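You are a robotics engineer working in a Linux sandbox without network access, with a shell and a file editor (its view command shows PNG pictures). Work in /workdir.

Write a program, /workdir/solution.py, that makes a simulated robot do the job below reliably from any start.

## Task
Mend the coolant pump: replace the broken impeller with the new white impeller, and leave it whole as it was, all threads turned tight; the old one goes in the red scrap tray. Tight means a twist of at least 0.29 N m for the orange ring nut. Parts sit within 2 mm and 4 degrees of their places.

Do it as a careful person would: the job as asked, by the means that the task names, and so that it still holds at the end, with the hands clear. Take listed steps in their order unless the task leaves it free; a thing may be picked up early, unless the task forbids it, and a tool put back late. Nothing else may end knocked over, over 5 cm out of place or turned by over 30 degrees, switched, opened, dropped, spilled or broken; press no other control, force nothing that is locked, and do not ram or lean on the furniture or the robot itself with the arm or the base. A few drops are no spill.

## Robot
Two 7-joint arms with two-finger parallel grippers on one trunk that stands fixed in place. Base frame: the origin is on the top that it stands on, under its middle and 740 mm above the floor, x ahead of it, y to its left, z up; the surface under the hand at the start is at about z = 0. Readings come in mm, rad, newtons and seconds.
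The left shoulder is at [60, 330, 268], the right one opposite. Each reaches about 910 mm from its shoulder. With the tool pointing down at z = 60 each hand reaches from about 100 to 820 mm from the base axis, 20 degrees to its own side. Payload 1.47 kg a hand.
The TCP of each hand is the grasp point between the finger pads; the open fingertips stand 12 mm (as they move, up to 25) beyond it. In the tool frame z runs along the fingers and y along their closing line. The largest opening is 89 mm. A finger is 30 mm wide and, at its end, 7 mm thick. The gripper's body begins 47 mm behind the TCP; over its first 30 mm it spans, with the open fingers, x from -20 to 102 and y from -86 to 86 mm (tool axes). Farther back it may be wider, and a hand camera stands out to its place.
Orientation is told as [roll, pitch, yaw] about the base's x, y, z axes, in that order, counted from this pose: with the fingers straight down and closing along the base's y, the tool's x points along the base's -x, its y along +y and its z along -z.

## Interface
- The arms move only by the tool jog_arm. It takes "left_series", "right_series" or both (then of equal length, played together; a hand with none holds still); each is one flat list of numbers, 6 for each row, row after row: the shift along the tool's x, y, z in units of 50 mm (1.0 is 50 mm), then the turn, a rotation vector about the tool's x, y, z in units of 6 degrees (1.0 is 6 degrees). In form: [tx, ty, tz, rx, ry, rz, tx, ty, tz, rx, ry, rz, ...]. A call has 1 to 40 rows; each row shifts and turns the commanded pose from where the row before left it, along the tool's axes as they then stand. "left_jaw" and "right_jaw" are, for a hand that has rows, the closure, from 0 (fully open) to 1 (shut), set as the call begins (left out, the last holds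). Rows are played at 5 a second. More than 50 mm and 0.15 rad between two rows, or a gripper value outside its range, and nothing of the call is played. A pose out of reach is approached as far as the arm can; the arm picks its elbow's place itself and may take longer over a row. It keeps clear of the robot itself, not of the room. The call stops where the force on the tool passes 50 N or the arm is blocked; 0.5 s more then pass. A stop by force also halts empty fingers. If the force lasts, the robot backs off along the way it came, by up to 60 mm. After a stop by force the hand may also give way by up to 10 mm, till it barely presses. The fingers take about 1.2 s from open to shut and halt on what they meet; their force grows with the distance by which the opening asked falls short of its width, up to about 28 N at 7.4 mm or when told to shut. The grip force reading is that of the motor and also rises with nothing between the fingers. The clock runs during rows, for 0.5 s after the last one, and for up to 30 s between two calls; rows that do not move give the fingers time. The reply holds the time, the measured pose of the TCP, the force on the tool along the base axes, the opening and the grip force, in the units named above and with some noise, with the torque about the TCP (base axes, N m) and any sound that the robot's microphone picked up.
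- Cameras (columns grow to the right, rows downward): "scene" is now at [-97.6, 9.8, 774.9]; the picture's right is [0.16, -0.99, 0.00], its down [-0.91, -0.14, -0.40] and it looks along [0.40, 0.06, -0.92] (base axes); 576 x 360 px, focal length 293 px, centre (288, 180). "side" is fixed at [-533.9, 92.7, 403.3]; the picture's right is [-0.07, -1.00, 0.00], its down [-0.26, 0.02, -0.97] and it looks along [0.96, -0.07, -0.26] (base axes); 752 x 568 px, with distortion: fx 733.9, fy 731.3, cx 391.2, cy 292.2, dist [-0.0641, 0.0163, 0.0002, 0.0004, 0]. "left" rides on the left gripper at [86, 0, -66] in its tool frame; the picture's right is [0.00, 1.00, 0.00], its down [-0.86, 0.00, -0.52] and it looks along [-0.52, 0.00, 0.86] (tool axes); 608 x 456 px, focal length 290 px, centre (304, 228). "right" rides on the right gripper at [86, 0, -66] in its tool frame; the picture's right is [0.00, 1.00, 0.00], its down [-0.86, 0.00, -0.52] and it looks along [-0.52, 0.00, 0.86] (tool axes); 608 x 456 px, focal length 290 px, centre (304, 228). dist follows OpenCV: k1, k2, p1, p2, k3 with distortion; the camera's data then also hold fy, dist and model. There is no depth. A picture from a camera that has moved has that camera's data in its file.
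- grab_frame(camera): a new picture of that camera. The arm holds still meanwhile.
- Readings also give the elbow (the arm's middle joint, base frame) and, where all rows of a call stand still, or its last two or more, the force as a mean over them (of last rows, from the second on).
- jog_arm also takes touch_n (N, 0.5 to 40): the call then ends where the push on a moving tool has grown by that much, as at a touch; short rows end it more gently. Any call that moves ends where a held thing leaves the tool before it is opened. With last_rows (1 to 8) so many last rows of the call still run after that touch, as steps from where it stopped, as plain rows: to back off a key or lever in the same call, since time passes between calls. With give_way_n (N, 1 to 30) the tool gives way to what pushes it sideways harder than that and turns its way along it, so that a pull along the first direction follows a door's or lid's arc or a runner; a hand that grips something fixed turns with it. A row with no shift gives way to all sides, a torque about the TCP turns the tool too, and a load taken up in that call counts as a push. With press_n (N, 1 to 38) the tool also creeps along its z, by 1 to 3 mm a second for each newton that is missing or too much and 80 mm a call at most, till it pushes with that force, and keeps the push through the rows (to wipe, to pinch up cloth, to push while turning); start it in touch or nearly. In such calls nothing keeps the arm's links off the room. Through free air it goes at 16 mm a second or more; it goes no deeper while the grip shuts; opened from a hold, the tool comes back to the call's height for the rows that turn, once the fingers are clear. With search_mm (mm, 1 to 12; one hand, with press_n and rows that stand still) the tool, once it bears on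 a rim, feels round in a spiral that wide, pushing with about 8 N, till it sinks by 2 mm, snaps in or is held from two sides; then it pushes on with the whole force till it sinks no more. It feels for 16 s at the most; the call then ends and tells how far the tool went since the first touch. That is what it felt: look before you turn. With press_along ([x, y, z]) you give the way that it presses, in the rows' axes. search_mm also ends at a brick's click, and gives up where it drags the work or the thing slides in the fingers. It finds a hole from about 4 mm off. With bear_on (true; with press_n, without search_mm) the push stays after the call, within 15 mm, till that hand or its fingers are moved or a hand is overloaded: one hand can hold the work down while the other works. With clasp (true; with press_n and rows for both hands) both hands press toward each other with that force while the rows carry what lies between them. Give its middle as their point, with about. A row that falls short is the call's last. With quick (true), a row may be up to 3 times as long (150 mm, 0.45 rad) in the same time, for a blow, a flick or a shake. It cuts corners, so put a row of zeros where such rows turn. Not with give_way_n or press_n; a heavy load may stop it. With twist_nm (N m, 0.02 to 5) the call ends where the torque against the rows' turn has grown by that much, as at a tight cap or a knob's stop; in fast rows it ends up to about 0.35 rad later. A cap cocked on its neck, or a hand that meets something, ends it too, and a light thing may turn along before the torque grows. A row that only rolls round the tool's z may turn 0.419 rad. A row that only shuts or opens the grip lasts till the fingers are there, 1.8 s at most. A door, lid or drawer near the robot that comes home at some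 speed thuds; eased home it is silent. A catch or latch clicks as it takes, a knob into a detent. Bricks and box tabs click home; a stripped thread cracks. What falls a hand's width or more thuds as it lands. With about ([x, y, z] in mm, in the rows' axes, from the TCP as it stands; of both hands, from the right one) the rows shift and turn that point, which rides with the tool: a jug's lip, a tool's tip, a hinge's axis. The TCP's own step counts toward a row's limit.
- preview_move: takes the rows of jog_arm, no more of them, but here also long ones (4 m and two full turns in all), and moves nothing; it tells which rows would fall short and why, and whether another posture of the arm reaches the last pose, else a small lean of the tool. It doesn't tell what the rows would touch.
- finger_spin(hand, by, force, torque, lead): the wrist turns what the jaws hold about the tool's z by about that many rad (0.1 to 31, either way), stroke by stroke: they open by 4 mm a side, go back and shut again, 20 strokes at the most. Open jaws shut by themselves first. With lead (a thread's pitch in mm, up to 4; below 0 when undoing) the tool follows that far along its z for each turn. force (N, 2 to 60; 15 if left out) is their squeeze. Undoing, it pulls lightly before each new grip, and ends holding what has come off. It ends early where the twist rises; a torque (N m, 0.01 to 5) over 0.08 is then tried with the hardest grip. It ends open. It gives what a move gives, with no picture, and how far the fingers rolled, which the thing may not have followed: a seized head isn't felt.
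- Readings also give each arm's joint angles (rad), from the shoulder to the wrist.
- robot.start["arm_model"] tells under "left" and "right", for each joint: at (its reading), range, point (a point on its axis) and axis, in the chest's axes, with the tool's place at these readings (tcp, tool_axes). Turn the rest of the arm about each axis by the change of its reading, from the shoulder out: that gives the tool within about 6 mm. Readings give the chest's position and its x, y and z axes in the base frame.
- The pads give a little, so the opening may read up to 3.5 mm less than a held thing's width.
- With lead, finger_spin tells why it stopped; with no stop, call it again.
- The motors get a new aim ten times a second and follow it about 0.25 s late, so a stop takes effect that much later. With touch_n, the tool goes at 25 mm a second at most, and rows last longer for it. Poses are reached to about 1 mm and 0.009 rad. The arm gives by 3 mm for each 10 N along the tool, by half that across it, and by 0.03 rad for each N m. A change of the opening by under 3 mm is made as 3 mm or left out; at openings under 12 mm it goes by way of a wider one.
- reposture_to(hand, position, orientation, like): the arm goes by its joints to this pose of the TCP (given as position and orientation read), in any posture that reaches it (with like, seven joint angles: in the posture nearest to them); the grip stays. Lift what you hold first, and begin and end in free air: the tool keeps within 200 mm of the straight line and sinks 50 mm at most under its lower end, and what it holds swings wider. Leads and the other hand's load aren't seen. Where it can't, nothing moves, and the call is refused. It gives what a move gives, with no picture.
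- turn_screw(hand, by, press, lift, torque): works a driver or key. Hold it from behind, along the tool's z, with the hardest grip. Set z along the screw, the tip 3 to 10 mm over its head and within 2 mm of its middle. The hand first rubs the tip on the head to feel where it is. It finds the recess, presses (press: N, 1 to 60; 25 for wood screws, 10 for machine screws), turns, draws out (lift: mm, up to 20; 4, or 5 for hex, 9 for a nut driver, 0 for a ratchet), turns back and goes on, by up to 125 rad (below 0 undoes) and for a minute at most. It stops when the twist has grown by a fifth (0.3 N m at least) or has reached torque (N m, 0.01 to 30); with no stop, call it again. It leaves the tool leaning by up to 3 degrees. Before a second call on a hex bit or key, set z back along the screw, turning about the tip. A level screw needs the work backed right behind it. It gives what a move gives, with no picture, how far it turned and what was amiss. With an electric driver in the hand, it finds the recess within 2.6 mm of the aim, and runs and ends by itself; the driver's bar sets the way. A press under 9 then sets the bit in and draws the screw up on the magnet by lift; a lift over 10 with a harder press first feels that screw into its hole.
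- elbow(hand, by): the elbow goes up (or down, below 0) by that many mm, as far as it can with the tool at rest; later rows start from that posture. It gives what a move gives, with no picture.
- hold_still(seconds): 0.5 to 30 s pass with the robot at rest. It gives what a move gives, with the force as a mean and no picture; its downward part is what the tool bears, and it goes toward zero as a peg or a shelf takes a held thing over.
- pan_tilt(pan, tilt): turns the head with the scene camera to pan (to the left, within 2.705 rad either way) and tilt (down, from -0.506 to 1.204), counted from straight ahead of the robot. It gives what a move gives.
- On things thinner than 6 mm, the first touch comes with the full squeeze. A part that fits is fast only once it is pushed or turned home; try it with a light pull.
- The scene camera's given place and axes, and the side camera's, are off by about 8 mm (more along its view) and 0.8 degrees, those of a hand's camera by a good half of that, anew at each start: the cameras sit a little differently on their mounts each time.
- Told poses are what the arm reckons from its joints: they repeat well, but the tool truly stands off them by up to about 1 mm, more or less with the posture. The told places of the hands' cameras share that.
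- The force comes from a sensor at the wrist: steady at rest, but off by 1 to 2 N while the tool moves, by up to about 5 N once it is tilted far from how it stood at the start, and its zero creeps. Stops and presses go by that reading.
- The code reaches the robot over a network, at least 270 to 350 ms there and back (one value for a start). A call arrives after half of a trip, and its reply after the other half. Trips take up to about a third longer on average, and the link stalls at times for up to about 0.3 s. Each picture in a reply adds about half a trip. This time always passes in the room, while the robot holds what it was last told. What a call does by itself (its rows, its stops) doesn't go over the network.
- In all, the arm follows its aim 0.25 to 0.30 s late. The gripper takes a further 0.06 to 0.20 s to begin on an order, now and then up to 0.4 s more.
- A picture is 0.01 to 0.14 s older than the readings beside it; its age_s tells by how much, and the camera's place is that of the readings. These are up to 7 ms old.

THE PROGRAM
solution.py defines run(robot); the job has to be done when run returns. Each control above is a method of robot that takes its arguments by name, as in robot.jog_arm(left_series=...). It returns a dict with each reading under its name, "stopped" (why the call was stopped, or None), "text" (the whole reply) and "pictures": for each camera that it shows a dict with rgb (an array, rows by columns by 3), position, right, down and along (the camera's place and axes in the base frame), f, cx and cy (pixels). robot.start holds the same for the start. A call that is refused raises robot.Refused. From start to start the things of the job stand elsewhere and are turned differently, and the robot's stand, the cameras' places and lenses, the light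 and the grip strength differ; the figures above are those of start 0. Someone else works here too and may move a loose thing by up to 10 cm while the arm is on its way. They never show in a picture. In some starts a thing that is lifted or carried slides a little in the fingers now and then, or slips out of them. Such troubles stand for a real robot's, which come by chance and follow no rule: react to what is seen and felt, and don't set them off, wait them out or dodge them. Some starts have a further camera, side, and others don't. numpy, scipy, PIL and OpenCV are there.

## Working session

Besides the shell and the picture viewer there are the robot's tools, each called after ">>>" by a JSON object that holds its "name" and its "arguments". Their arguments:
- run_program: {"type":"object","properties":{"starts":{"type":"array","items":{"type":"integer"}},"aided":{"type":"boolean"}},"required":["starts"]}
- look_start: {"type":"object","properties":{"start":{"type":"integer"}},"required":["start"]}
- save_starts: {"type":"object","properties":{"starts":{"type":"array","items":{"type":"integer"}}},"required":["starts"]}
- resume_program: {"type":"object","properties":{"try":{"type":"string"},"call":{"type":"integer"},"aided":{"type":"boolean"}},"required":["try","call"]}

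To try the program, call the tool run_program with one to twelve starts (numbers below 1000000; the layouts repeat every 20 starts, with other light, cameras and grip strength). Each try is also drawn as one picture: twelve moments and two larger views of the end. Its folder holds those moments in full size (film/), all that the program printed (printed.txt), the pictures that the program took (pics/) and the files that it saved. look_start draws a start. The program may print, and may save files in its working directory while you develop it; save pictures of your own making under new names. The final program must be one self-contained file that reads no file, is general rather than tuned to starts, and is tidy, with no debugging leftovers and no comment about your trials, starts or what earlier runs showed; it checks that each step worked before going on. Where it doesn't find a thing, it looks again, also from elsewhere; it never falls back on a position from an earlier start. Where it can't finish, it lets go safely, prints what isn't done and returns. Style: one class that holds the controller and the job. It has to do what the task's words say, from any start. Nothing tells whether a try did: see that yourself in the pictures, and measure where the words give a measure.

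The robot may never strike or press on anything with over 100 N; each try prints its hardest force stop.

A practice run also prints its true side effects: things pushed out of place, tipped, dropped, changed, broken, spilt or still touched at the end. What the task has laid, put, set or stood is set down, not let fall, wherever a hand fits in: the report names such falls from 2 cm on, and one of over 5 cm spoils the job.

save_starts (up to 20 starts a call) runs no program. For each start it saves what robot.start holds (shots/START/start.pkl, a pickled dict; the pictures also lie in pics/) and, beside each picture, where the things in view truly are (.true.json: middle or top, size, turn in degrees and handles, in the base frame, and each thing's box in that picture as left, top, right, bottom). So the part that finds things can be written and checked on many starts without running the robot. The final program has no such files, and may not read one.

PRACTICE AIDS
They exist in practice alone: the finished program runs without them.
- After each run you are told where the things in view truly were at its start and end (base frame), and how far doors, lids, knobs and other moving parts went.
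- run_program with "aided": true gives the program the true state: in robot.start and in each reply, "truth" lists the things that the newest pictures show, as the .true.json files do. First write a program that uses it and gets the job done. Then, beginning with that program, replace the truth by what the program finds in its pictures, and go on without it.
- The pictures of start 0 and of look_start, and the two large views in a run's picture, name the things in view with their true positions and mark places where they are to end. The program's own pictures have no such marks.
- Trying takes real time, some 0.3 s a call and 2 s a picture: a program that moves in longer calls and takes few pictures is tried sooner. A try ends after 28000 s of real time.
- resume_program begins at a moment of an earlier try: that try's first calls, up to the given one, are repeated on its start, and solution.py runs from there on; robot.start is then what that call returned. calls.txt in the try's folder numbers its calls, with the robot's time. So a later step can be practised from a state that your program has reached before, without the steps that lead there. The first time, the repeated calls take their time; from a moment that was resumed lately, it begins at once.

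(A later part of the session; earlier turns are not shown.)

View /tmp/b.png

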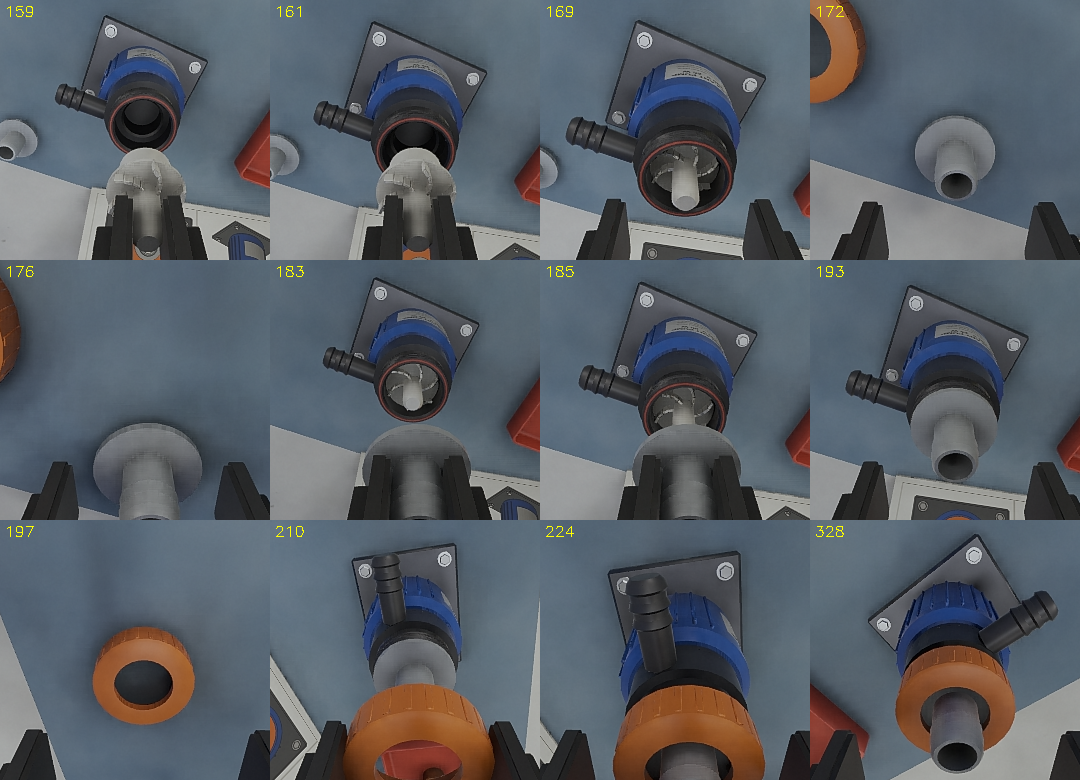

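>>> {"name": "run_program", "arguments": {"starts": [500,501,503,505,506,510,511,513,515,516,518,519], "aided": true}}

```text
start 500: the program ran to its end; ended at 559 s after 317 calls; force stops 0; side effects: cp worn was dropped, not set down; picture: runs/039_start500/film.png
truly, at the start (base frame, mm): white impeller middle [103.0, -179.0, 27.0], turned -156.0 degrees; grey inlet cover middle [226.0, 57.0, 135.0], turned -135.0 degrees; orange ring nut middle [226.0, 57.0, 120.0], turned -135.0 degrees; broken impeller middle [226.0, 57.0, 111.0], turned -135.0 degrees; red scrap tray top [382.0, 212.0, 4.0], turned -135.0 degrees; red scrap tray middle [382.0, 212.0, 15.0], turned -135.0 degrees; leaflet middle [591.0, 56.0, 133.0], turned -139.0 degrees
truly, at the end (base frame, mm): white impeller middle [226.0, 57.0, 111.0], turned -150.0 degrees; grey inlet cover middle [226.0, 56.0, 135.0], turned -135.0 degrees; orange ring nut middle [226.0, 57.0, 120.0], turned -131.0 degrees; broken impeller middle [384.0, 216.0, 31.0], turned -129.0 degrees; red scrap tray top [382.0, 212.0, 4.0], turned -135.0 degrees
done 559

start 501: the program ran to its end; ended at 728 s after 386 calls; force stops 0; side effects: none; picture: runs/039_start501/film.png
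truly, at the start (base frame, mm): white impeller middle [162.0, 111.0, 27.0], turned 162.0 degrees; grey inlet cover middle [156.0, -14.0, 135.0], turned -135.0 degrees; orange ring nut middle [156.0, -14.0, 120.0], turned -135.0 degrees; red scrap tray top [311.0, 142.0, 4.0], turned -135.0 degrees; leaflet middle [562.0, 28.0, 133.0], turned -130.0 degrees; red scrap tray middle [311.0, 142.0, 15.0], turned -135.0 degrees
truly, at the end (base frame, mm): white impeller middle [156.0, -14.0, 111.0], turned -134.0 degrees; grey inlet cover middle [155.0, -14.0, 135.0], turned -105.0 degrees; orange ring nut middle [156.0, -14.0, 120.0], turned -122.0 degrees; broken impeller middle [310.0, 141.0, 31.0], turned -136.0 degrees; red scrap tray top [311.0, 142.0, 4.0], turned -135.0 degrees
done 728

start 503: the program ran to its end; ended at 535 s after 308 calls; force stops 0; side effects: none; picture: runs/039_start503/film.png
truly, at the start (base frame, mm): white impeller middle [195.0, -133.0, 27.0], turned 155.0 degrees; grey inlet cover middle [170.0, 0.0, 135.0], turned -90.0 degrees; orange ring nut middle [170.0, 0.0, 120.0], turned -90.0 degrees; red scrap tray top [170.0, 220.0, 4.0], turned -90.0 degrees; leaflet middle [450.0, 357.0, 133.0], turned -64.0 degrees; red scrap tray middle [170.0, 220.0, 15.0], turned -90.0 degrees
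truly, at the end (base frame, mm): white impeller middle [170.0, 0.0, 111.0], turned 155.0 degrees; grey inlet cover middle [170.0, 0.0, 135.0], turned -121.0 degrees; orange ring nut middle [170.0, 0.0, 120.0], turned -69.0 degrees; broken impeller middle [172.0, 221.0, 31.0], turned -61.0 degrees; red scrap tray top [170.0, 220.0, 4.0], turned -90.0 degrees
done 535

start 505: the program ran to its end; ended at 839 s after 411 calls; force stops 0; side effects: cp worn was dropped, not set down; picture: runs/039_start505/film.png
truly, at the start (base frame, mm): white impeller middle [55.0, -93.0, 27.0], turned 92.0 degrees; grey inlet cover middle [170.0, -150.0, 135.0], turned -90.0 degrees; orange ring nut middle [170.0, -150.0, 120.0], turned -90.0 degrees; red scrap tray top [170.0, 70.0, 4.0], turned -90.0 degrees; leaflet middle [442.0, 211.0, 133.0], turned -62.0 degrees
truly, at the end (base frame, mm): white impeller middle [170.0, -150.0, 111.0], turned 92.0 degrees; grey inlet cover middle [170.0, -151.0, 135.0], turned -89.0 degrees; orange ring nut middle [170.0, -150.0, 120.0], turned -80.0 degrees; broken impeller middle [210.0, 78.0, 29.0], turned -89.0 degrees; red scrap tray top [172.0, 69.0, 4.0], turned -89.0 degrees
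done 839

start 506: the program ran to its end; ended at 574 s after 333 calls; force stops 0; side effects: none; picture: runs/039_start506/film.png
truly, at the start (base frame, mm): white impeller middle [173.0, -124.0, 27.0], turned 177.0 degrees; grey inlet cover middle [156.0, -14.0, 135.0], turned -135.0 degrees; orange ring nut middle [156.0, -14.0, 120.0], turned -135.0 degrees; red scrap tray top [311.0, 142.0, 4.0], turned -135.0 degrees; red scrap tray middle [311.0, 142.0, 15.0], turned -135.0 degrees; leaflet middle [598.0, 107.0, 133.0], turned -123.0 degrees
truly, at the end (base frame, mm): white impeller middle [156.0, -14.0, 111.0], turned 177.0 degrees; grey inlet cover middle [156.0, -14.0, 135.0], turned -105.0 degrees; orange ring nut middle [156.0, -14.0, 120.0], turned 166.0 degrees; broken impeller middle [308.0, 141.0, 31.0], turned -138.0 degrees; red scrap tray top [311.0, 142.0, 4.0], turned -135.0 degrees
done 574

start 510: the program ran to its end; ended at 706 s after 384 calls; force stops 0; side effects: none; picture: runs/039_start510/film.png
truly, at the start (base frame, mm): white impeller middle [286.0, -68.0, 27.0], turned -161.0 degrees; grey inlet cover middle [226.0, 57.0, 135.0], turned -135.0 degrees; orange ring nut middle [226.0, 57.0, 120.0], turned -135.0 degrees; broken impeller middle [226.0, 57.0, 111.0], turned -135.0 degrees; red scrap tray top [382.0, 212.0, 4.0], turned -135.0 degrees; leaflet middle [589.0, 82.0, 133.0], turned -137.0 degrees; red scrap tray middle [382.0, 212.0, 15.0], turned -135.0 degrees
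truly, at the end (base frame, mm): white impeller middle [226.0, 57.0, 111.0], turned 116.0 degrees; grey inlet cover middle [226.0, 56.0, 135.0], turned -75.0 degrees; orange ring nut middle [226.0, 57.0, 120.0], turned -165.0 degrees; broken impeller middle [381.0, 208.0, 31.0], turned -136.0 degrees; red scrap tray top [382.0, 212.0, 4.0], turned -135.0 degrees
done 706

start 511: the program ran to its end; ended at 607 s after 318 calls; force stops 0; side effects: none; picture: runs/039_start511/film.png
truly, at the start (base frame, mm): white impeller middle [61.0, 82.0, 27.0], turned 72.0 degrees; grey inlet cover middle [226.0, 57.0, 135.0], turned -135.0 degrees; orange ring nut middle [226.0, 57.0, 120.0], turned -135.0 degrees; red scrap tray top [382.0, 212.0, 4.0], turned -135.0 degrees; leaflet middle [622.0, 60.0, 133.0], turned -131.0 degrees; red scrap tray middle [382.0, 212.0, 15.0], turned -135.0 degrees
truly, at the end (base frame, mm): white impeller middle [226.0, 57.0, 111.0], turned 68.0 degrees; grey inlet cover middle [227.0, 57.0, 135.0], turned -137.0 degrees; orange ring nut middle [226.0, 57.0, 120.0], turned -5.0 degrees; broken impeller middle [384.0, 212.0, 31.0], turned -135.0 degrees; red scrap tray top [382.0, 212.0, 4.0], turned -135.0 degrees
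done 606

start 513: the program ran to its end; ended at 634 s after 362 calls; force stops 0; side effects: none; picture: runs/039_start513/film.png
truly, at the start (base frame, mm): white impeller middle [284.0, -57.0, 27.0], turned -141.0 degrees; grey inlet cover middle [226.0, 57.0, 135.0], turned -135.0 degrees; orange ring nut middle [226.0, 57.0, 120.0], turned -135.0 degrees; red scrap tray top [382.0, 212.0, 4.0], turned -135.0 degrees; red scrap tray middle [382.0, 212.0, 15.0], turned -135.0 degrees; leaflet middle [596.0, 116.0, 133.0], turned -132.0 degrees
truly, at the end (base frame, mm): white impeller middle [226.0, 57.0, 111.0], turned -140.0 degrees; grey inlet cover middle [226.0, 57.0, 135.0], turned -162.0 degrees; orange ring nut middle [226.0, 57.0, 120.0], turned -151.0 degrees; broken impeller middle [380.0, 213.0, 31.0], turned -134.0 degrees; red scrap tray top [382.0, 212.0, 4.0], turned -135.0 degrees
done 634

start 515: the program ran to its end; ended at 749 s after 406 calls; force stops 0; side effects: none; picture: runs/039_start515/film.png
truly, at the start (base frame, mm): white impeller middle [181.0, -161.0, 27.0], turned -61.0 degrees; grey inlet cover middle [170.0, -50.0, 135.0], turned -90.0 degrees; orange ring nut middle [170.0, -50.0, 120.0], turned -90.0 degrees; red scrap tray top [170.0, 170.0, 4.0], turned -90.0 degrees; leaflet middle [446.0, 292.0, 133.0], turned -72.0 degrees; red scrap tray middle [170.0, 170.0, 15.0], turned -90.0 degrees
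truly, at the end (base frame, mm): white impeller middle [170.0, -50.0, 111.0], turned 93.0 degrees; grey inlet cover middle [169.0, -50.0, 135.0], turned 180.0 degrees; orange ring nut middle [170.0, -50.0, 120.0], turned -97.0 degrees; broken impeller middle [167.0, 172.0, 31.0], turned 120.0 degrees; red scrap tray top [170.0, 170.0, 4.0], turned -90.0 degrees
done 749

start 516: the program ran to its end; ended at 544 s after 313 calls; force stops 0; side effects: none; picture: runs/039_start516/film.png
truly, at the start (base frame, mm): white impeller middle [131.0, 68.0, 27.0], turned 39.0 degrees; grey inlet cover middle [297.0, 127.0, 135.0], turned -135.0 degrees; orange ring nut middle [297.0, 127.0, 120.0], turned -135.0 degrees; broken impeller middle [297.0, 127.0, 111.0], turned -135.0 degrees; red scrap tray top [453.0, 283.0, 4.0], turned -135.0 degrees
truly, at the end (base frame, mm): white impeller middle [297.0, 127.0, 111.0], turned 39.0 degrees; grey inlet cover middle [298.0, 127.0, 135.0], turned -135.0 degrees; orange ring nut middle [297.0, 127.0, 120.0], turned -135.0 degrees; broken impeller middle [452.0, 281.0, 31.0], turned -112.0 degrees; red scrap tray top [453.0, 283.0, 4.0], turned -135.0 degrees
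done 544

start 518: the program ran to its end; ended at 699 s after 372 calls; force stops 0; side effects: none; picture: runs/039_start518/film.png
truly, at the start (base frame, mm): white impeller middle [310.0, -117.0, 27.0], turned -110.0 degrees; grey inlet cover middle [170.0, -50.0, 135.0], turned -90.0 degrees; orange ring nut middle [170.0, -50.0, 120.0], turned -90.0 degrees; red scrap tray top [170.0, 170.0, 4.0], turned -90.0 degrees; leaflet middle [494.0, 220.0, 133.0], turned -81.0 degrees
truly, at the end (base frame, mm): white impeller middle [170.0, -50.0, 111.0], turned -110.0 degrees; grey inlet cover middle [170.0, -49.0, 135.0], turned -90.0 degrees; orange ring nut middle [170.0, -50.0, 120.0], turned 147.0 degrees; broken impeller middle [169.0, 172.0, 31.0], turned -91.0 degrees; red scrap tray top [166.0, 172.0, 4.0], turned -91.0 degrees
done 699

start 519: the program ran to its end; ended at 538 s after 316 calls; force stops 0; side effects: none; picture: runs/039_start519/film.png
truly, at the start (base frame, mm): white impeller middle [39.0, -97.0, 27.0], turned 95.0 degrees; grey inlet cover middle [170.0, -50.0, 135.0], turned -90.0 degrees; orange ring nut middle [170.0, -50.0, 120.0], turned -90.0 degrees; red scrap tray top [170.0, 170.0, 4.0], turned -90.0 degrees; leaflet middle [433.0, 291.0, 133.0], turned -62.0 degrees; red scrap tray middle [170.0, 170.0, 15.0], turned -90.0 degrees
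truly, at the end (base frame, mm): white impeller middle [170.0, -50.0, 111.0], turned 96.0 degrees; grey inlet cover middle [171.0, -50.0, 135.0], turned -114.0 degrees; orange ring nut middle [170.0, -50.0, 120.0], turned -82.0 degrees; broken impeller middle [172.0, 172.0, 31.0], turned -60.0 degrees; red scrap tray top [170.0, 170.0, 4.0], turned -90.0 degrees
done 538
```

```bash
cd /workdir && f() { grep -v "would fall short" $1 | awk '/refused goal/{n++; next} {if(n) print "   (" n " refused)"; n=0; print}' | cut -c1-175; }; for s in 500 505; do echo "--- $s"; f runs/039_start$s/log.txt | awk '/INJECTED/{f=1} /bring the new impeller/{f=0} f' | head -62; done
```

```text
--- 500
#112 t=205 INJECTED DROP mix broken impeller [380.7 214.5 211.2  -2.5  -0. ]
   #113 jog_arm: heard: thud
Mishap: (let go on purpose).
#115 t=209 == STEP find the broken impeller
#117 t=215 travel left [376. 206. 280.] [-261.    0.] cpu 0.4
#118 t=215 scan broken impeller [0.7] mid [380. 215.  30.] tilt 0/0 err [ 0.4  0.1 -0.7]
#120 t=222 travel left [380. 292. 170.] [99.  0.] cpu 0.5
#121 t=222 scan broken impeller [0.86] mid [380. 215.  30.] tilt 0/0 err [-0.2 -0.4 -1.1]
#121 t=222 == STEP bring the broken impeller to the tray
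#123 t=236 travel left [380. 215.  67.] [99.  0.] cpu 1.1
#124 t=236 spot broken impeller [0.63] mid [380. 214.  30.] tilt 0/0 err [ 0.2 -0.6 -0.7]
#127 t=241 spot broken impeller [0.77] mid [380. 214.  30.] tilt 0/0 err [ 0.  -0.7 -0.6]
#129 t=244 closed broken impeller 12.9 [ 0.12  0.   63.82] F [0.1 0.1 0. ]
#133 t=250 travel left [384. 209.  68.] [99. -0.] cpu 0.1
#134 t=250 tray True [384. 216.   0.] 45 ([382.0, 212.0, 15.0], -135.0)
#136 t=254 load broken impeller [0.78, 0.78, 0.78] slid [-0.5  0.1 -0. ] mid [383. 209.  76.] tilt 1/0 err [-0.  -0.1 -0.6]
#140 t=262 lowered high -0.0 F [-0.2  0.1  0.5]
#143 t=265 spot broken impeller [0.67] mid [384. 216.  30.] tilt 0/0 err [-0.4 -0.  -0.8]
--- 505
#104 t=198 INJECTED DROP mix broken impeller [168.5  72.6 211.1  -2.8  -0.6]
   #105 jog_arm: heard: thud
Mishap: (let go on purpose).
#107 t=203 == STEP find the broken impeller
#109 t=209 travel left [139.  60. 280.] [-282.    0.] cpu 0.3
#110 t=209 scan broken impeller [0.34, 0.43] mid [207.  80.  24.] tilt 75/59 err [-1.6  1.4 -4.9]
#112 t=216 travel left [207.   4. 170.] [78.  0.] cpu 0.4
#113 t=216 scan broken impeller [0.37, 0.42] mid [199.  73.  30.] tilt 0/59 err [-10.4  -6.3   1.4]
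#113 t=216 == STEP bring the broken impeller to the tray
#115 t=231 travel left [198.  73.  70.] [168. -15.] cpu 1.0
#116 t=231 spot FAILED broken impeller [0.2, 0.24] mid [199.  73.  30.] tilt 0/59 err [-10.4  -6.3   1.4]
Mishap: the broken impeller is not where it was.
#118 t=234 == STEP find the broken impeller
#120 t=239 travel left [199. 186. 280.] [227.   0.] cpu 0.3
#121 t=239 scan broken impeller [0.4, 0.53] mid [194.  71.  21.] tilt 121/59 err [-14.7  -7.8  -7.7]
#123 t=247 travel left [194.  -5. 170.] [-133.    0.] cpu 0.5
#124 t=247 scan broken impeller [0.42, 0.46] mid [206.  79.  24.] tilt 75/59 err [-3.4  0.1 -4.8]
#124 t=247 == STEP bring the broken impeller to the tray
   #127 reposture_to t=258.6 left p=[136.7, -6.9, 340.7]
#127 t=259 best hand None 
#127 t=259 best hand left ROUGH
#129 t=270 travel left [201.  78.  36.] [197. -29.] cpu 1.6
#130 t=270 spot broken impeller [0.4, 0.51] mid [209.  79.  28.] tilt 71/59 err [-0.5  0.2 -0.8]
#133 t=276 spot FAILED broken impeller [0.08, 0.34] mid [209.  79.  28.] tilt 71/59 err [-1.5  1.2 -0.8]
Mishap: the broken impeller is not where it was.
#135 t=279 == STEP find the broken impeller
#137 t=283 travel left [295.  60. 280.] [-166.    0.] cpu 0.1
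#138 t=283 scan broken impeller [0.52, 0.73] mid [194.  78.  21.] tilt 121/59 err [-16.    0.2  -7.7]
#140 t=290 travel left [194.   2. 170.] [-166.    0.] cpu 0.5
#141 t=290 scan broken impeller [0.42, 0.45] mid [194.  79.  21.] tilt 121/59 err [-16.3   0.9  -7.7]
#141 t=290 == STEP bring the broken impeller to the tray
#141 t=290 best hand None 
#141 t=290 best hand right ROUGH
   #144 reposture_to t=306.4 left p=[475.5, 210.6, 871.5]
   #145 reposture_to t=309.0 right p=[239.0, -35.0, 340.6]
#147 t=312 travel right [ 169. -150.  215.] [-121.    0.] cpu 0.2
#157 t=323 mount [-0.43 -3.54  3.78] [-2.27  2.56  1.69] pump [ 169.45 -149.51    0.  ] [279.0, -46.0, 9.0]
#159 t=332 travel right [183.  83.  36.] [-21. -37.] cpu 1.2
#160 t=332 spot FAILED broken impeller [0.17, 0.17] mid [194.  79.  21.] tilt 121/59 err [-16.3   0.9  -7.7]
Mishap: the broken impeller is not where it was.
#162 t=334 == STEP find the broken impeller
#164 t=340 travel right [199.  60. 280.] [39.  0.] cpu 0.4
#165 t=340 scan broken impeller [0.32, 0.43] mid [209.  77.  24.] tilt 75/59 err [-1.2 -1.1 -4.9]
#167 t=348 travel right [209.   0. 170.] [39.  0.] cpu 0.5
#168 t=348 scan broken impeller [0.29] none; true ([210.0, 78.0, 29.0], 59)
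#170 t=358 travel right [199.  60. 280.] [39.  0.] cpu 0.3
#171 t=358 scan broken impeller [0.35, 0.41] none; true ([210.0, 78.0, 29.0], 59)
#173 t=369 travel right [139. -30. 280.] [-141.    0.] cpu 0.3
#174 t=369 scan broken impeller [0.44, 0.46] none; true ([210.0, 78.0, 29.0], 59)
#176 t=377 travel right [289. 240. 280.] [-141.    0.] cpu 0.4
#177 t=377 scan broken impeller [0.38, 0.5] none; true ([210.0, 78.0, 29.0], 59)
#179 t=386 travel right [115. 180. 280.] [-261.    0.] cpu 0.1
#180 t=386 scan broken impeller [0.48] none; true ([210.0, 78.0, 29.0], 59)
#182 t=395 travel right [ 349. -276.  280.] [99.  0.] cpu 0.4
#183 t=395 scan broken impeller [0.38, 0.39] none; true ([210.0, 78.0, 29.0], 59)
#185 t=404 travel right [ -41. -186.  280.] [219.   0.] cpu 0.2
#186 t=404 scan broken impeller [] none; true ([210.0, 78.0, 29.0], 59)
#188 t=415 travel right [373. -30. 280.] [-261.    0.] cpu 0.4
#189 t=415 scan broken impeller [0.32, 0.46] mid [195.  76.  21.] tilt 121/59 err [-14.7  -2.   -7.7]
#191 t=422 travel right [272.  76. 170.] [99.  0.] cpu 0.3
#192 t=422 scan broken impeller [0.35, 0.42] mid [195.  76.  21.] tilt 121/59 err [-14.7  -2.   -7.6]
#192 t=422 == STEP bring the broken impeller to the tray
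```

```bash
cd /workdir && cp dev/main.py solution.py && cmp solution.py runs/038_start4022/solution.py && echo "same as the tested version"; grep -c "truth\|pickle\|open(" solution.py
```

```text
same as the tested version
0
```

>>> {"name": "run_program", "arguments": {"starts": [73100,58201,91342,26463,47585,60609,13731,82852,35974,99016,51138,64259], "aided": false}}

```text
start 73100: the program ran to its end; ended at 486 s after 295 calls; force stops 0; side effects: none; picture: runs/040_start73100/film.png
truly, at the start (base frame, mm): white impeller middle [103.0, -179.0, 27.0], turned -156.0 degrees; grey inlet cover middle [226.0, 57.0, 135.0], turned -135.0 degrees; orange ring nut middle [226.0, 57.0, 120.0], turned -135.0 degrees; broken impeller middle [226.0, 57.0, 111.0], turned -135.0 degrees; red scrap tray top [382.0, 212.0, 4.0], turned -135.0 degrees; leaflet middle [591.0, 56.0, 133.0], turned -139.0 degrees; red scrap tray middle [382.0, 212.0, 15.0], turned -135.0 degrees
truly, at the end (base frame, mm): white impeller middle [227.0, 57.0, 111.0], turned -156.0 degrees; grey inlet cover middle [226.0, 57.0, 135.0], turned -75.0 degrees; orange ring nut middle [226.0, 57.0, 120.0], turned -123.0 degrees; broken impeller middle [381.0, 209.0, 31.0], turned -135.0 degrees; red scrap tray top [382.0, 212.0, 4.0], turned -135.0 degrees
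The pump is mended and the broken impeller is in the scrap tray.

start 58201: the program ran to its end; ended at 466 s after 287 calls; force stops 0; side effects: none; picture: runs/040_start58201/film.png
truly, at the start (base frame, mm): white impeller middle [162.0, 111.0, 27.0], turned 162.0 degrees; grey inlet cover middle [156.0, -14.0, 135.0], turned -135.0 degrees; orange ring nut middle [156.0, -14.0, 120.0], turned -135.0 degrees; red scrap tray top [311.0, 141.0, 4.0], turned -135.0 degrees; leaflet middle [562.0, 28.0, 133.0], turned -130.0 degrees; red scrap tray middle [311.0, 141.0, 15.0], turned -135.0 degrees
truly, at the end (base frame, mm): white impeller middle [156.0, -14.0, 111.0], turned 162.0 degrees; grey inlet cover middle [156.0, -14.0, 135.0], turned -105.0 degrees; orange ring nut middle [156.0, -14.0, 120.0], turned -172.0 degrees; broken impeller middle [309.0, 139.0, 31.0], turned -135.0 degrees; red scrap tray top [311.0, 141.0, 4.0], turned -135.0 degrees
The pump is mended and the broken impeller is in the scrap tray.

start 91342: the program ran to its end; ended at 509 s after 289 calls; force stops 0; side effects: none; picture: runs/040_start91342/film.png
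truly, at the start (base frame, mm): white impeller middle [86.0, 87.0, 27.0], turned -14.0 degrees; grey inlet cover middle [226.0, 57.0, 135.0], turned -135.0 degrees; orange ring nut middle [226.0, 57.0, 120.0], turned -135.0 degrees; red scrap tray top [382.0, 212.0, 4.0], turned -135.0 degrees; leaflet middle [530.0, 64.0, 133.0], turned -125.0 degrees; red scrap tray middle [382.0, 212.0, 15.0], turned -135.0 degrees
truly, at the end (base frame, mm): white impeller middle [226.0, 56.0, 111.0], turned 16.0 degrees; grey inlet cover middle [227.0, 56.0, 135.0], turned -135.0 degrees; orange ring nut middle [226.0, 57.0, 120.0], turned -178.0 degrees; broken impeller middle [380.0, 212.0, 31.0], turned -135.0 degrees; red scrap tray top [382.0, 212.0, 4.0], turned -135.0 degrees
The pump is mended and the broken impeller is in the scrap tray.

start 26463: the program ran to its end; ended at 505 s after 288 calls; force stops 0; side effects: none; picture: runs/040_start26463/film.png
truly, at the start (base frame, mm): white impeller middle [195.0, -133.0, 27.0], turned 155.0 degrees; grey inlet cover middle [170.0, 0.0, 135.0], turned -90.0 degrees; orange ring nut middle [170.0, 0.0, 120.0], turned -90.0 degrees; red scrap tray top [170.0, 220.0, 4.0], turned -90.0 degrees; leaflet middle [450.0, 357.0, 133.0], turned -64.0 degrees; red scrap tray middle [170.0, 220.0, 15.0], turned -90.0 degrees
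truly, at the end (base frame, mm): white impeller middle [170.0, 0.0, 111.0], turned 157.0 degrees; grey inlet cover middle [170.0, 0.0, 135.0], turned 152.0 degrees; orange ring nut middle [170.0, 0.0, 120.0], turned -43.0 degrees; broken impeller middle [169.0, 216.0, 31.0], turned -90.0 degrees; red scrap tray top [170.0, 220.0, 4.0], turned -90.0 degrees
The pump is mended and the broken impeller is in the scrap tray.

start 47585: the program ran to its end; ended at 504 s after 288 calls; force stops 0; side effects: none; picture: runs/040_start47585/film.png
truly, at the start (base frame, mm): white impeller middle [55.0, -93.0, 27.0], turned 92.0 degrees; grey inlet cover middle [170.0, -150.0, 135.0], turned -90.0 degrees; orange ring nut middle [170.0, -150.0, 120.0], turned -90.0 degrees; red scrap tray top [170.0, 70.0, 4.0], turned -90.0 degrees; leaflet middle [442.0, 211.0, 133.0], turned -62.0 degrees; red scrap tray middle [170.0, 70.0, 15.0], turned -90.0 degrees
truly, at the end (base frame, mm): white impeller middle [170.0, -150.0, 111.0], turned 95.0 degrees; grey inlet cover middle [170.0, -151.0, 135.0], turned -90.0 degrees; orange ring nut middle [170.0, -150.0, 120.0], turned -99.0 degrees; broken impeller middle [163.0, 76.0, 31.0], turned 180.0 degrees; red scrap tray top [170.0, 70.0, 4.0], turned -90.0 degrees
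The pump is mended and the broken impeller is in the scrap tray.

start 60609: the program ran to its end; ended at 486 s after 287 calls; force stops 0; side effects: none; picture: runs/040_start60609/film.png
truly, at the start (base frame, mm): white impeller middle [231.0, -103.0, 27.0], turned -12.0 degrees; grey inlet cover middle [170.0, 0.0, 135.0], turned -90.0 degrees; orange ring nut middle [170.0, 0.0, 120.0], turned -90.0 degrees; red scrap tray top [170.0, 220.0, 4.0], turned -90.0 degrees; leaflet middle [404.0, 376.0, 133.0], turned -81.0 degrees; red scrap tray middle [170.0, 220.0, 15.0], turned -90.0 degrees
truly, at the end (base frame, mm): white impeller middle [170.0, 0.0, 111.0], turned -12.0 degrees; grey inlet cover middle [170.0, 0.0, 135.0], turned 150.0 degrees; orange ring nut middle [170.0, 0.0, 120.0], turned -98.0 degrees; broken impeller middle [167.0, 217.0, 31.0], turned -120.0 degrees; red scrap tray top [170.0, 220.0, 4.0], turned -90.0 degrees
The pump is mended and the broken impeller is in the scrap tray.

start 13731: the program ran to its end; ended at 492 s after 291 calls; force stops 0; side effects: none; picture: runs/040_start13731/film.png
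truly, at the start (base frame, mm): white impeller middle [61.0, 82.0, 27.0], turned 72.0 degrees; grey inlet cover middle [226.0, 57.0, 135.0], turned -135.0 degrees; orange ring nut middle [226.0, 57.0, 120.0], turned -135.0 degrees; red scrap tray top [382.0, 212.0, 4.0], turned -135.0 degrees; leaflet middle [622.0, 60.0, 133.0], turned -131.0 degrees; red scrap tray middle [382.0, 212.0, 15.0], turned -135.0 degrees
truly, at the end (base frame, mm): white impeller middle [226.0, 56.0, 111.0], turned 72.0 degrees; grey inlet cover middle [227.0, 57.0, 135.0], turned -135.0 degrees; orange ring nut middle [226.0, 57.0, 120.0], turned -178.0 degrees; broken impeller middle [380.0, 212.0, 31.0], turned -135.0 degrees; red scrap tray top [382.0, 212.0, 4.0], turned -135.0 degrees
The pump is mended and the broken impeller is in the scrap tray.

start 82852: the program ran to its end; ended at 568 s after 332 calls; force stops 0; side effects: none; picture: runs/040_start82852/film.png
truly, at the start (base frame, mm): white impeller middle [230.0, -70.0, 27.0], turned -135.0 degrees; grey inlet cover middle [156.0, -14.0, 135.0], turned -135.0 degrees; orange ring nut middle [156.0, -14.0, 120.0], turned -135.0 degrees; red scrap tray top [311.0, 142.0, 4.0], turned -135.0 degrees; red scrap tray middle [311.0, 142.0, 15.0], turned -135.0 degrees; leaflet middle [545.0, 3.0, 133.0], turned -119.0 degrees
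truly, at the end (base frame, mm): white impeller middle [156.0, -14.0, 111.0], turned -131.0 degrees; grey inlet cover middle [156.0, -14.0, 135.0], turned -135.0 degrees; orange ring nut middle [156.0, -14.0, 120.0], turned -111.0 degrees; broken impeller middle [309.0, 140.0, 31.0], turned -136.0 degrees; red scrap tray top [311.0, 142.0, 4.0], turned -135.0 degrees
The pump is mended and the broken impeller is in the scrap tray.

start 35974: the program ran to its end; ended at 510 s after 301 calls; force stops 0; side effects: none; picture: runs/040_start35974/film.png
truly, at the start (base frame, mm): white impeller middle [128.0, 83.0, 27.0], turned 161.0 degrees; grey inlet cover middle [226.0, 57.0, 135.0], turned -135.0 degrees; orange ring nut middle [226.0, 57.0, 120.0], turned -135.0 degrees; red scrap tray top [382.0, 212.0, 4.0], turned -135.0 degrees
truly, at the end (base frame, mm): white impeller middle [226.0, 57.0, 111.0], turned 163.0 degrees; grey inlet cover middle [226.0, 57.0, 135.0], turned -135.0 degrees; orange ring nut middle [226.0, 57.0, 120.0], turned -170.0 degrees; broken impeller middle [381.0, 213.0, 31.0], turned -135.0 degrees; red scrap tray top [382.0, 212.0, 4.0], turned -135.0 degrees
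Mishap: the inlet cover is not where it was.
The pump is mended and the broken impeller is in the scrap tray.

start 99016: the program ran to its end; ended at 500 s after 287 calls; force stops 0; side effects: none; picture: runs/040_start99016/film.png
truly, at the start (base frame, mm): white impeller middle [131.0, 68.0, 27.0], turned 39.0 degrees; grey inlet cover middle [297.0, 127.0, 135.0], turned -135.0 degrees; orange ring nut middle [297.0, 127.0, 120.0], turned -135.0 degrees; red scrap tray top [452.0, 283.0, 4.0], turned -135.0 degrees; leaflet middle [677.0, 178.0, 133.0], turned -126.0 degrees; red scrap tray middle [452.0, 283.0, 15.0], turned -135.0 degrees
truly, at the end (base frame, mm): white impeller middle [297.0, 128.0, 111.0], turned 39.0 degrees; grey inlet cover middle [297.0, 128.0, 135.0], turned -134.0 degrees; orange ring nut middle [297.0, 127.0, 120.0], turned -149.0 degrees; broken impeller middle [452.0, 284.0, 31.0], turned -135.0 degrees; red scrap tray top [452.0, 283.0, 4.0], turned -135.0 degrees
The pump is mended and the broken impeller is in the scrap tray.

start 51138: the program ran to its end; ended at 487 s after 289 calls; force stops 0; side effects: none; picture: runs/040_start51138/film.png
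truly, at the start (base frame, mm): white impeller middle [310.0, -117.0, 27.0], turned -110.0 degrees; grey inlet cover middle [170.0, -50.0, 135.0], turned -90.0 degrees; orange ring nut middle [170.0, -50.0, 120.0], turned -90.0 degrees; red scrap tray top [170.0, 170.0, 4.0], turned -90.0 degrees; leaflet middle [494.0, 220.0, 133.0], turned -81.0 degrees; red scrap tray middle [170.0, 170.0, 15.0], turned -90.0 degrees
truly, at the end (base frame, mm): white impeller middle [170.0, -50.0, 111.0], turned 12.0 degrees; grey inlet cover middle [169.0, -50.0, 135.0], turned -90.0 degrees; orange ring nut middle [170.0, -50.0, 120.0], turned 33.0 degrees; broken impeller middle [172.0, 168.0, 31.0], turned -90.0 degrees; red scrap tray top [170.0, 170.0, 4.0], turned -90.0 degrees
The pump is mended and the broken impeller is in the scrap tray.

start 64259: the program ran to its end; ended at 514 s after 307 calls; force stops 0; side effects: none; picture: runs/040_start64259/film.png
truly, at the start (base frame, mm): white impeller middle [39.0, -97.0, 27.0], turned 95.0 degrees; grey inlet cover middle [170.0, -50.0, 135.0], turned -90.0 degrees; orange ring nut middle [170.0, -50.0, 120.0], turned -90.0 degrees; red scrap tray top [170.0, 170.0, 4.0], turned -90.0 degrees; leaflet middle [433.0, 291.0, 133.0], turned -62.0 degrees
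truly, at the end (base frame, mm): white impeller middle [170.0, -50.0, 111.0], turned 95.0 degrees; grey inlet cover middle [170.0, -50.0, 135.0], turned -90.0 degrees; orange ring nut middle [170.0, -50.0, 120.0], turned -119.0 degrees; broken impeller middle [171.0, 173.0, 31.0], turned -90.0 degrees; red scrap tray top [170.0, 170.0, 4.0], turned -90.0 degrees
The pump is mended and the broken impeller is in the scrap tray.
```

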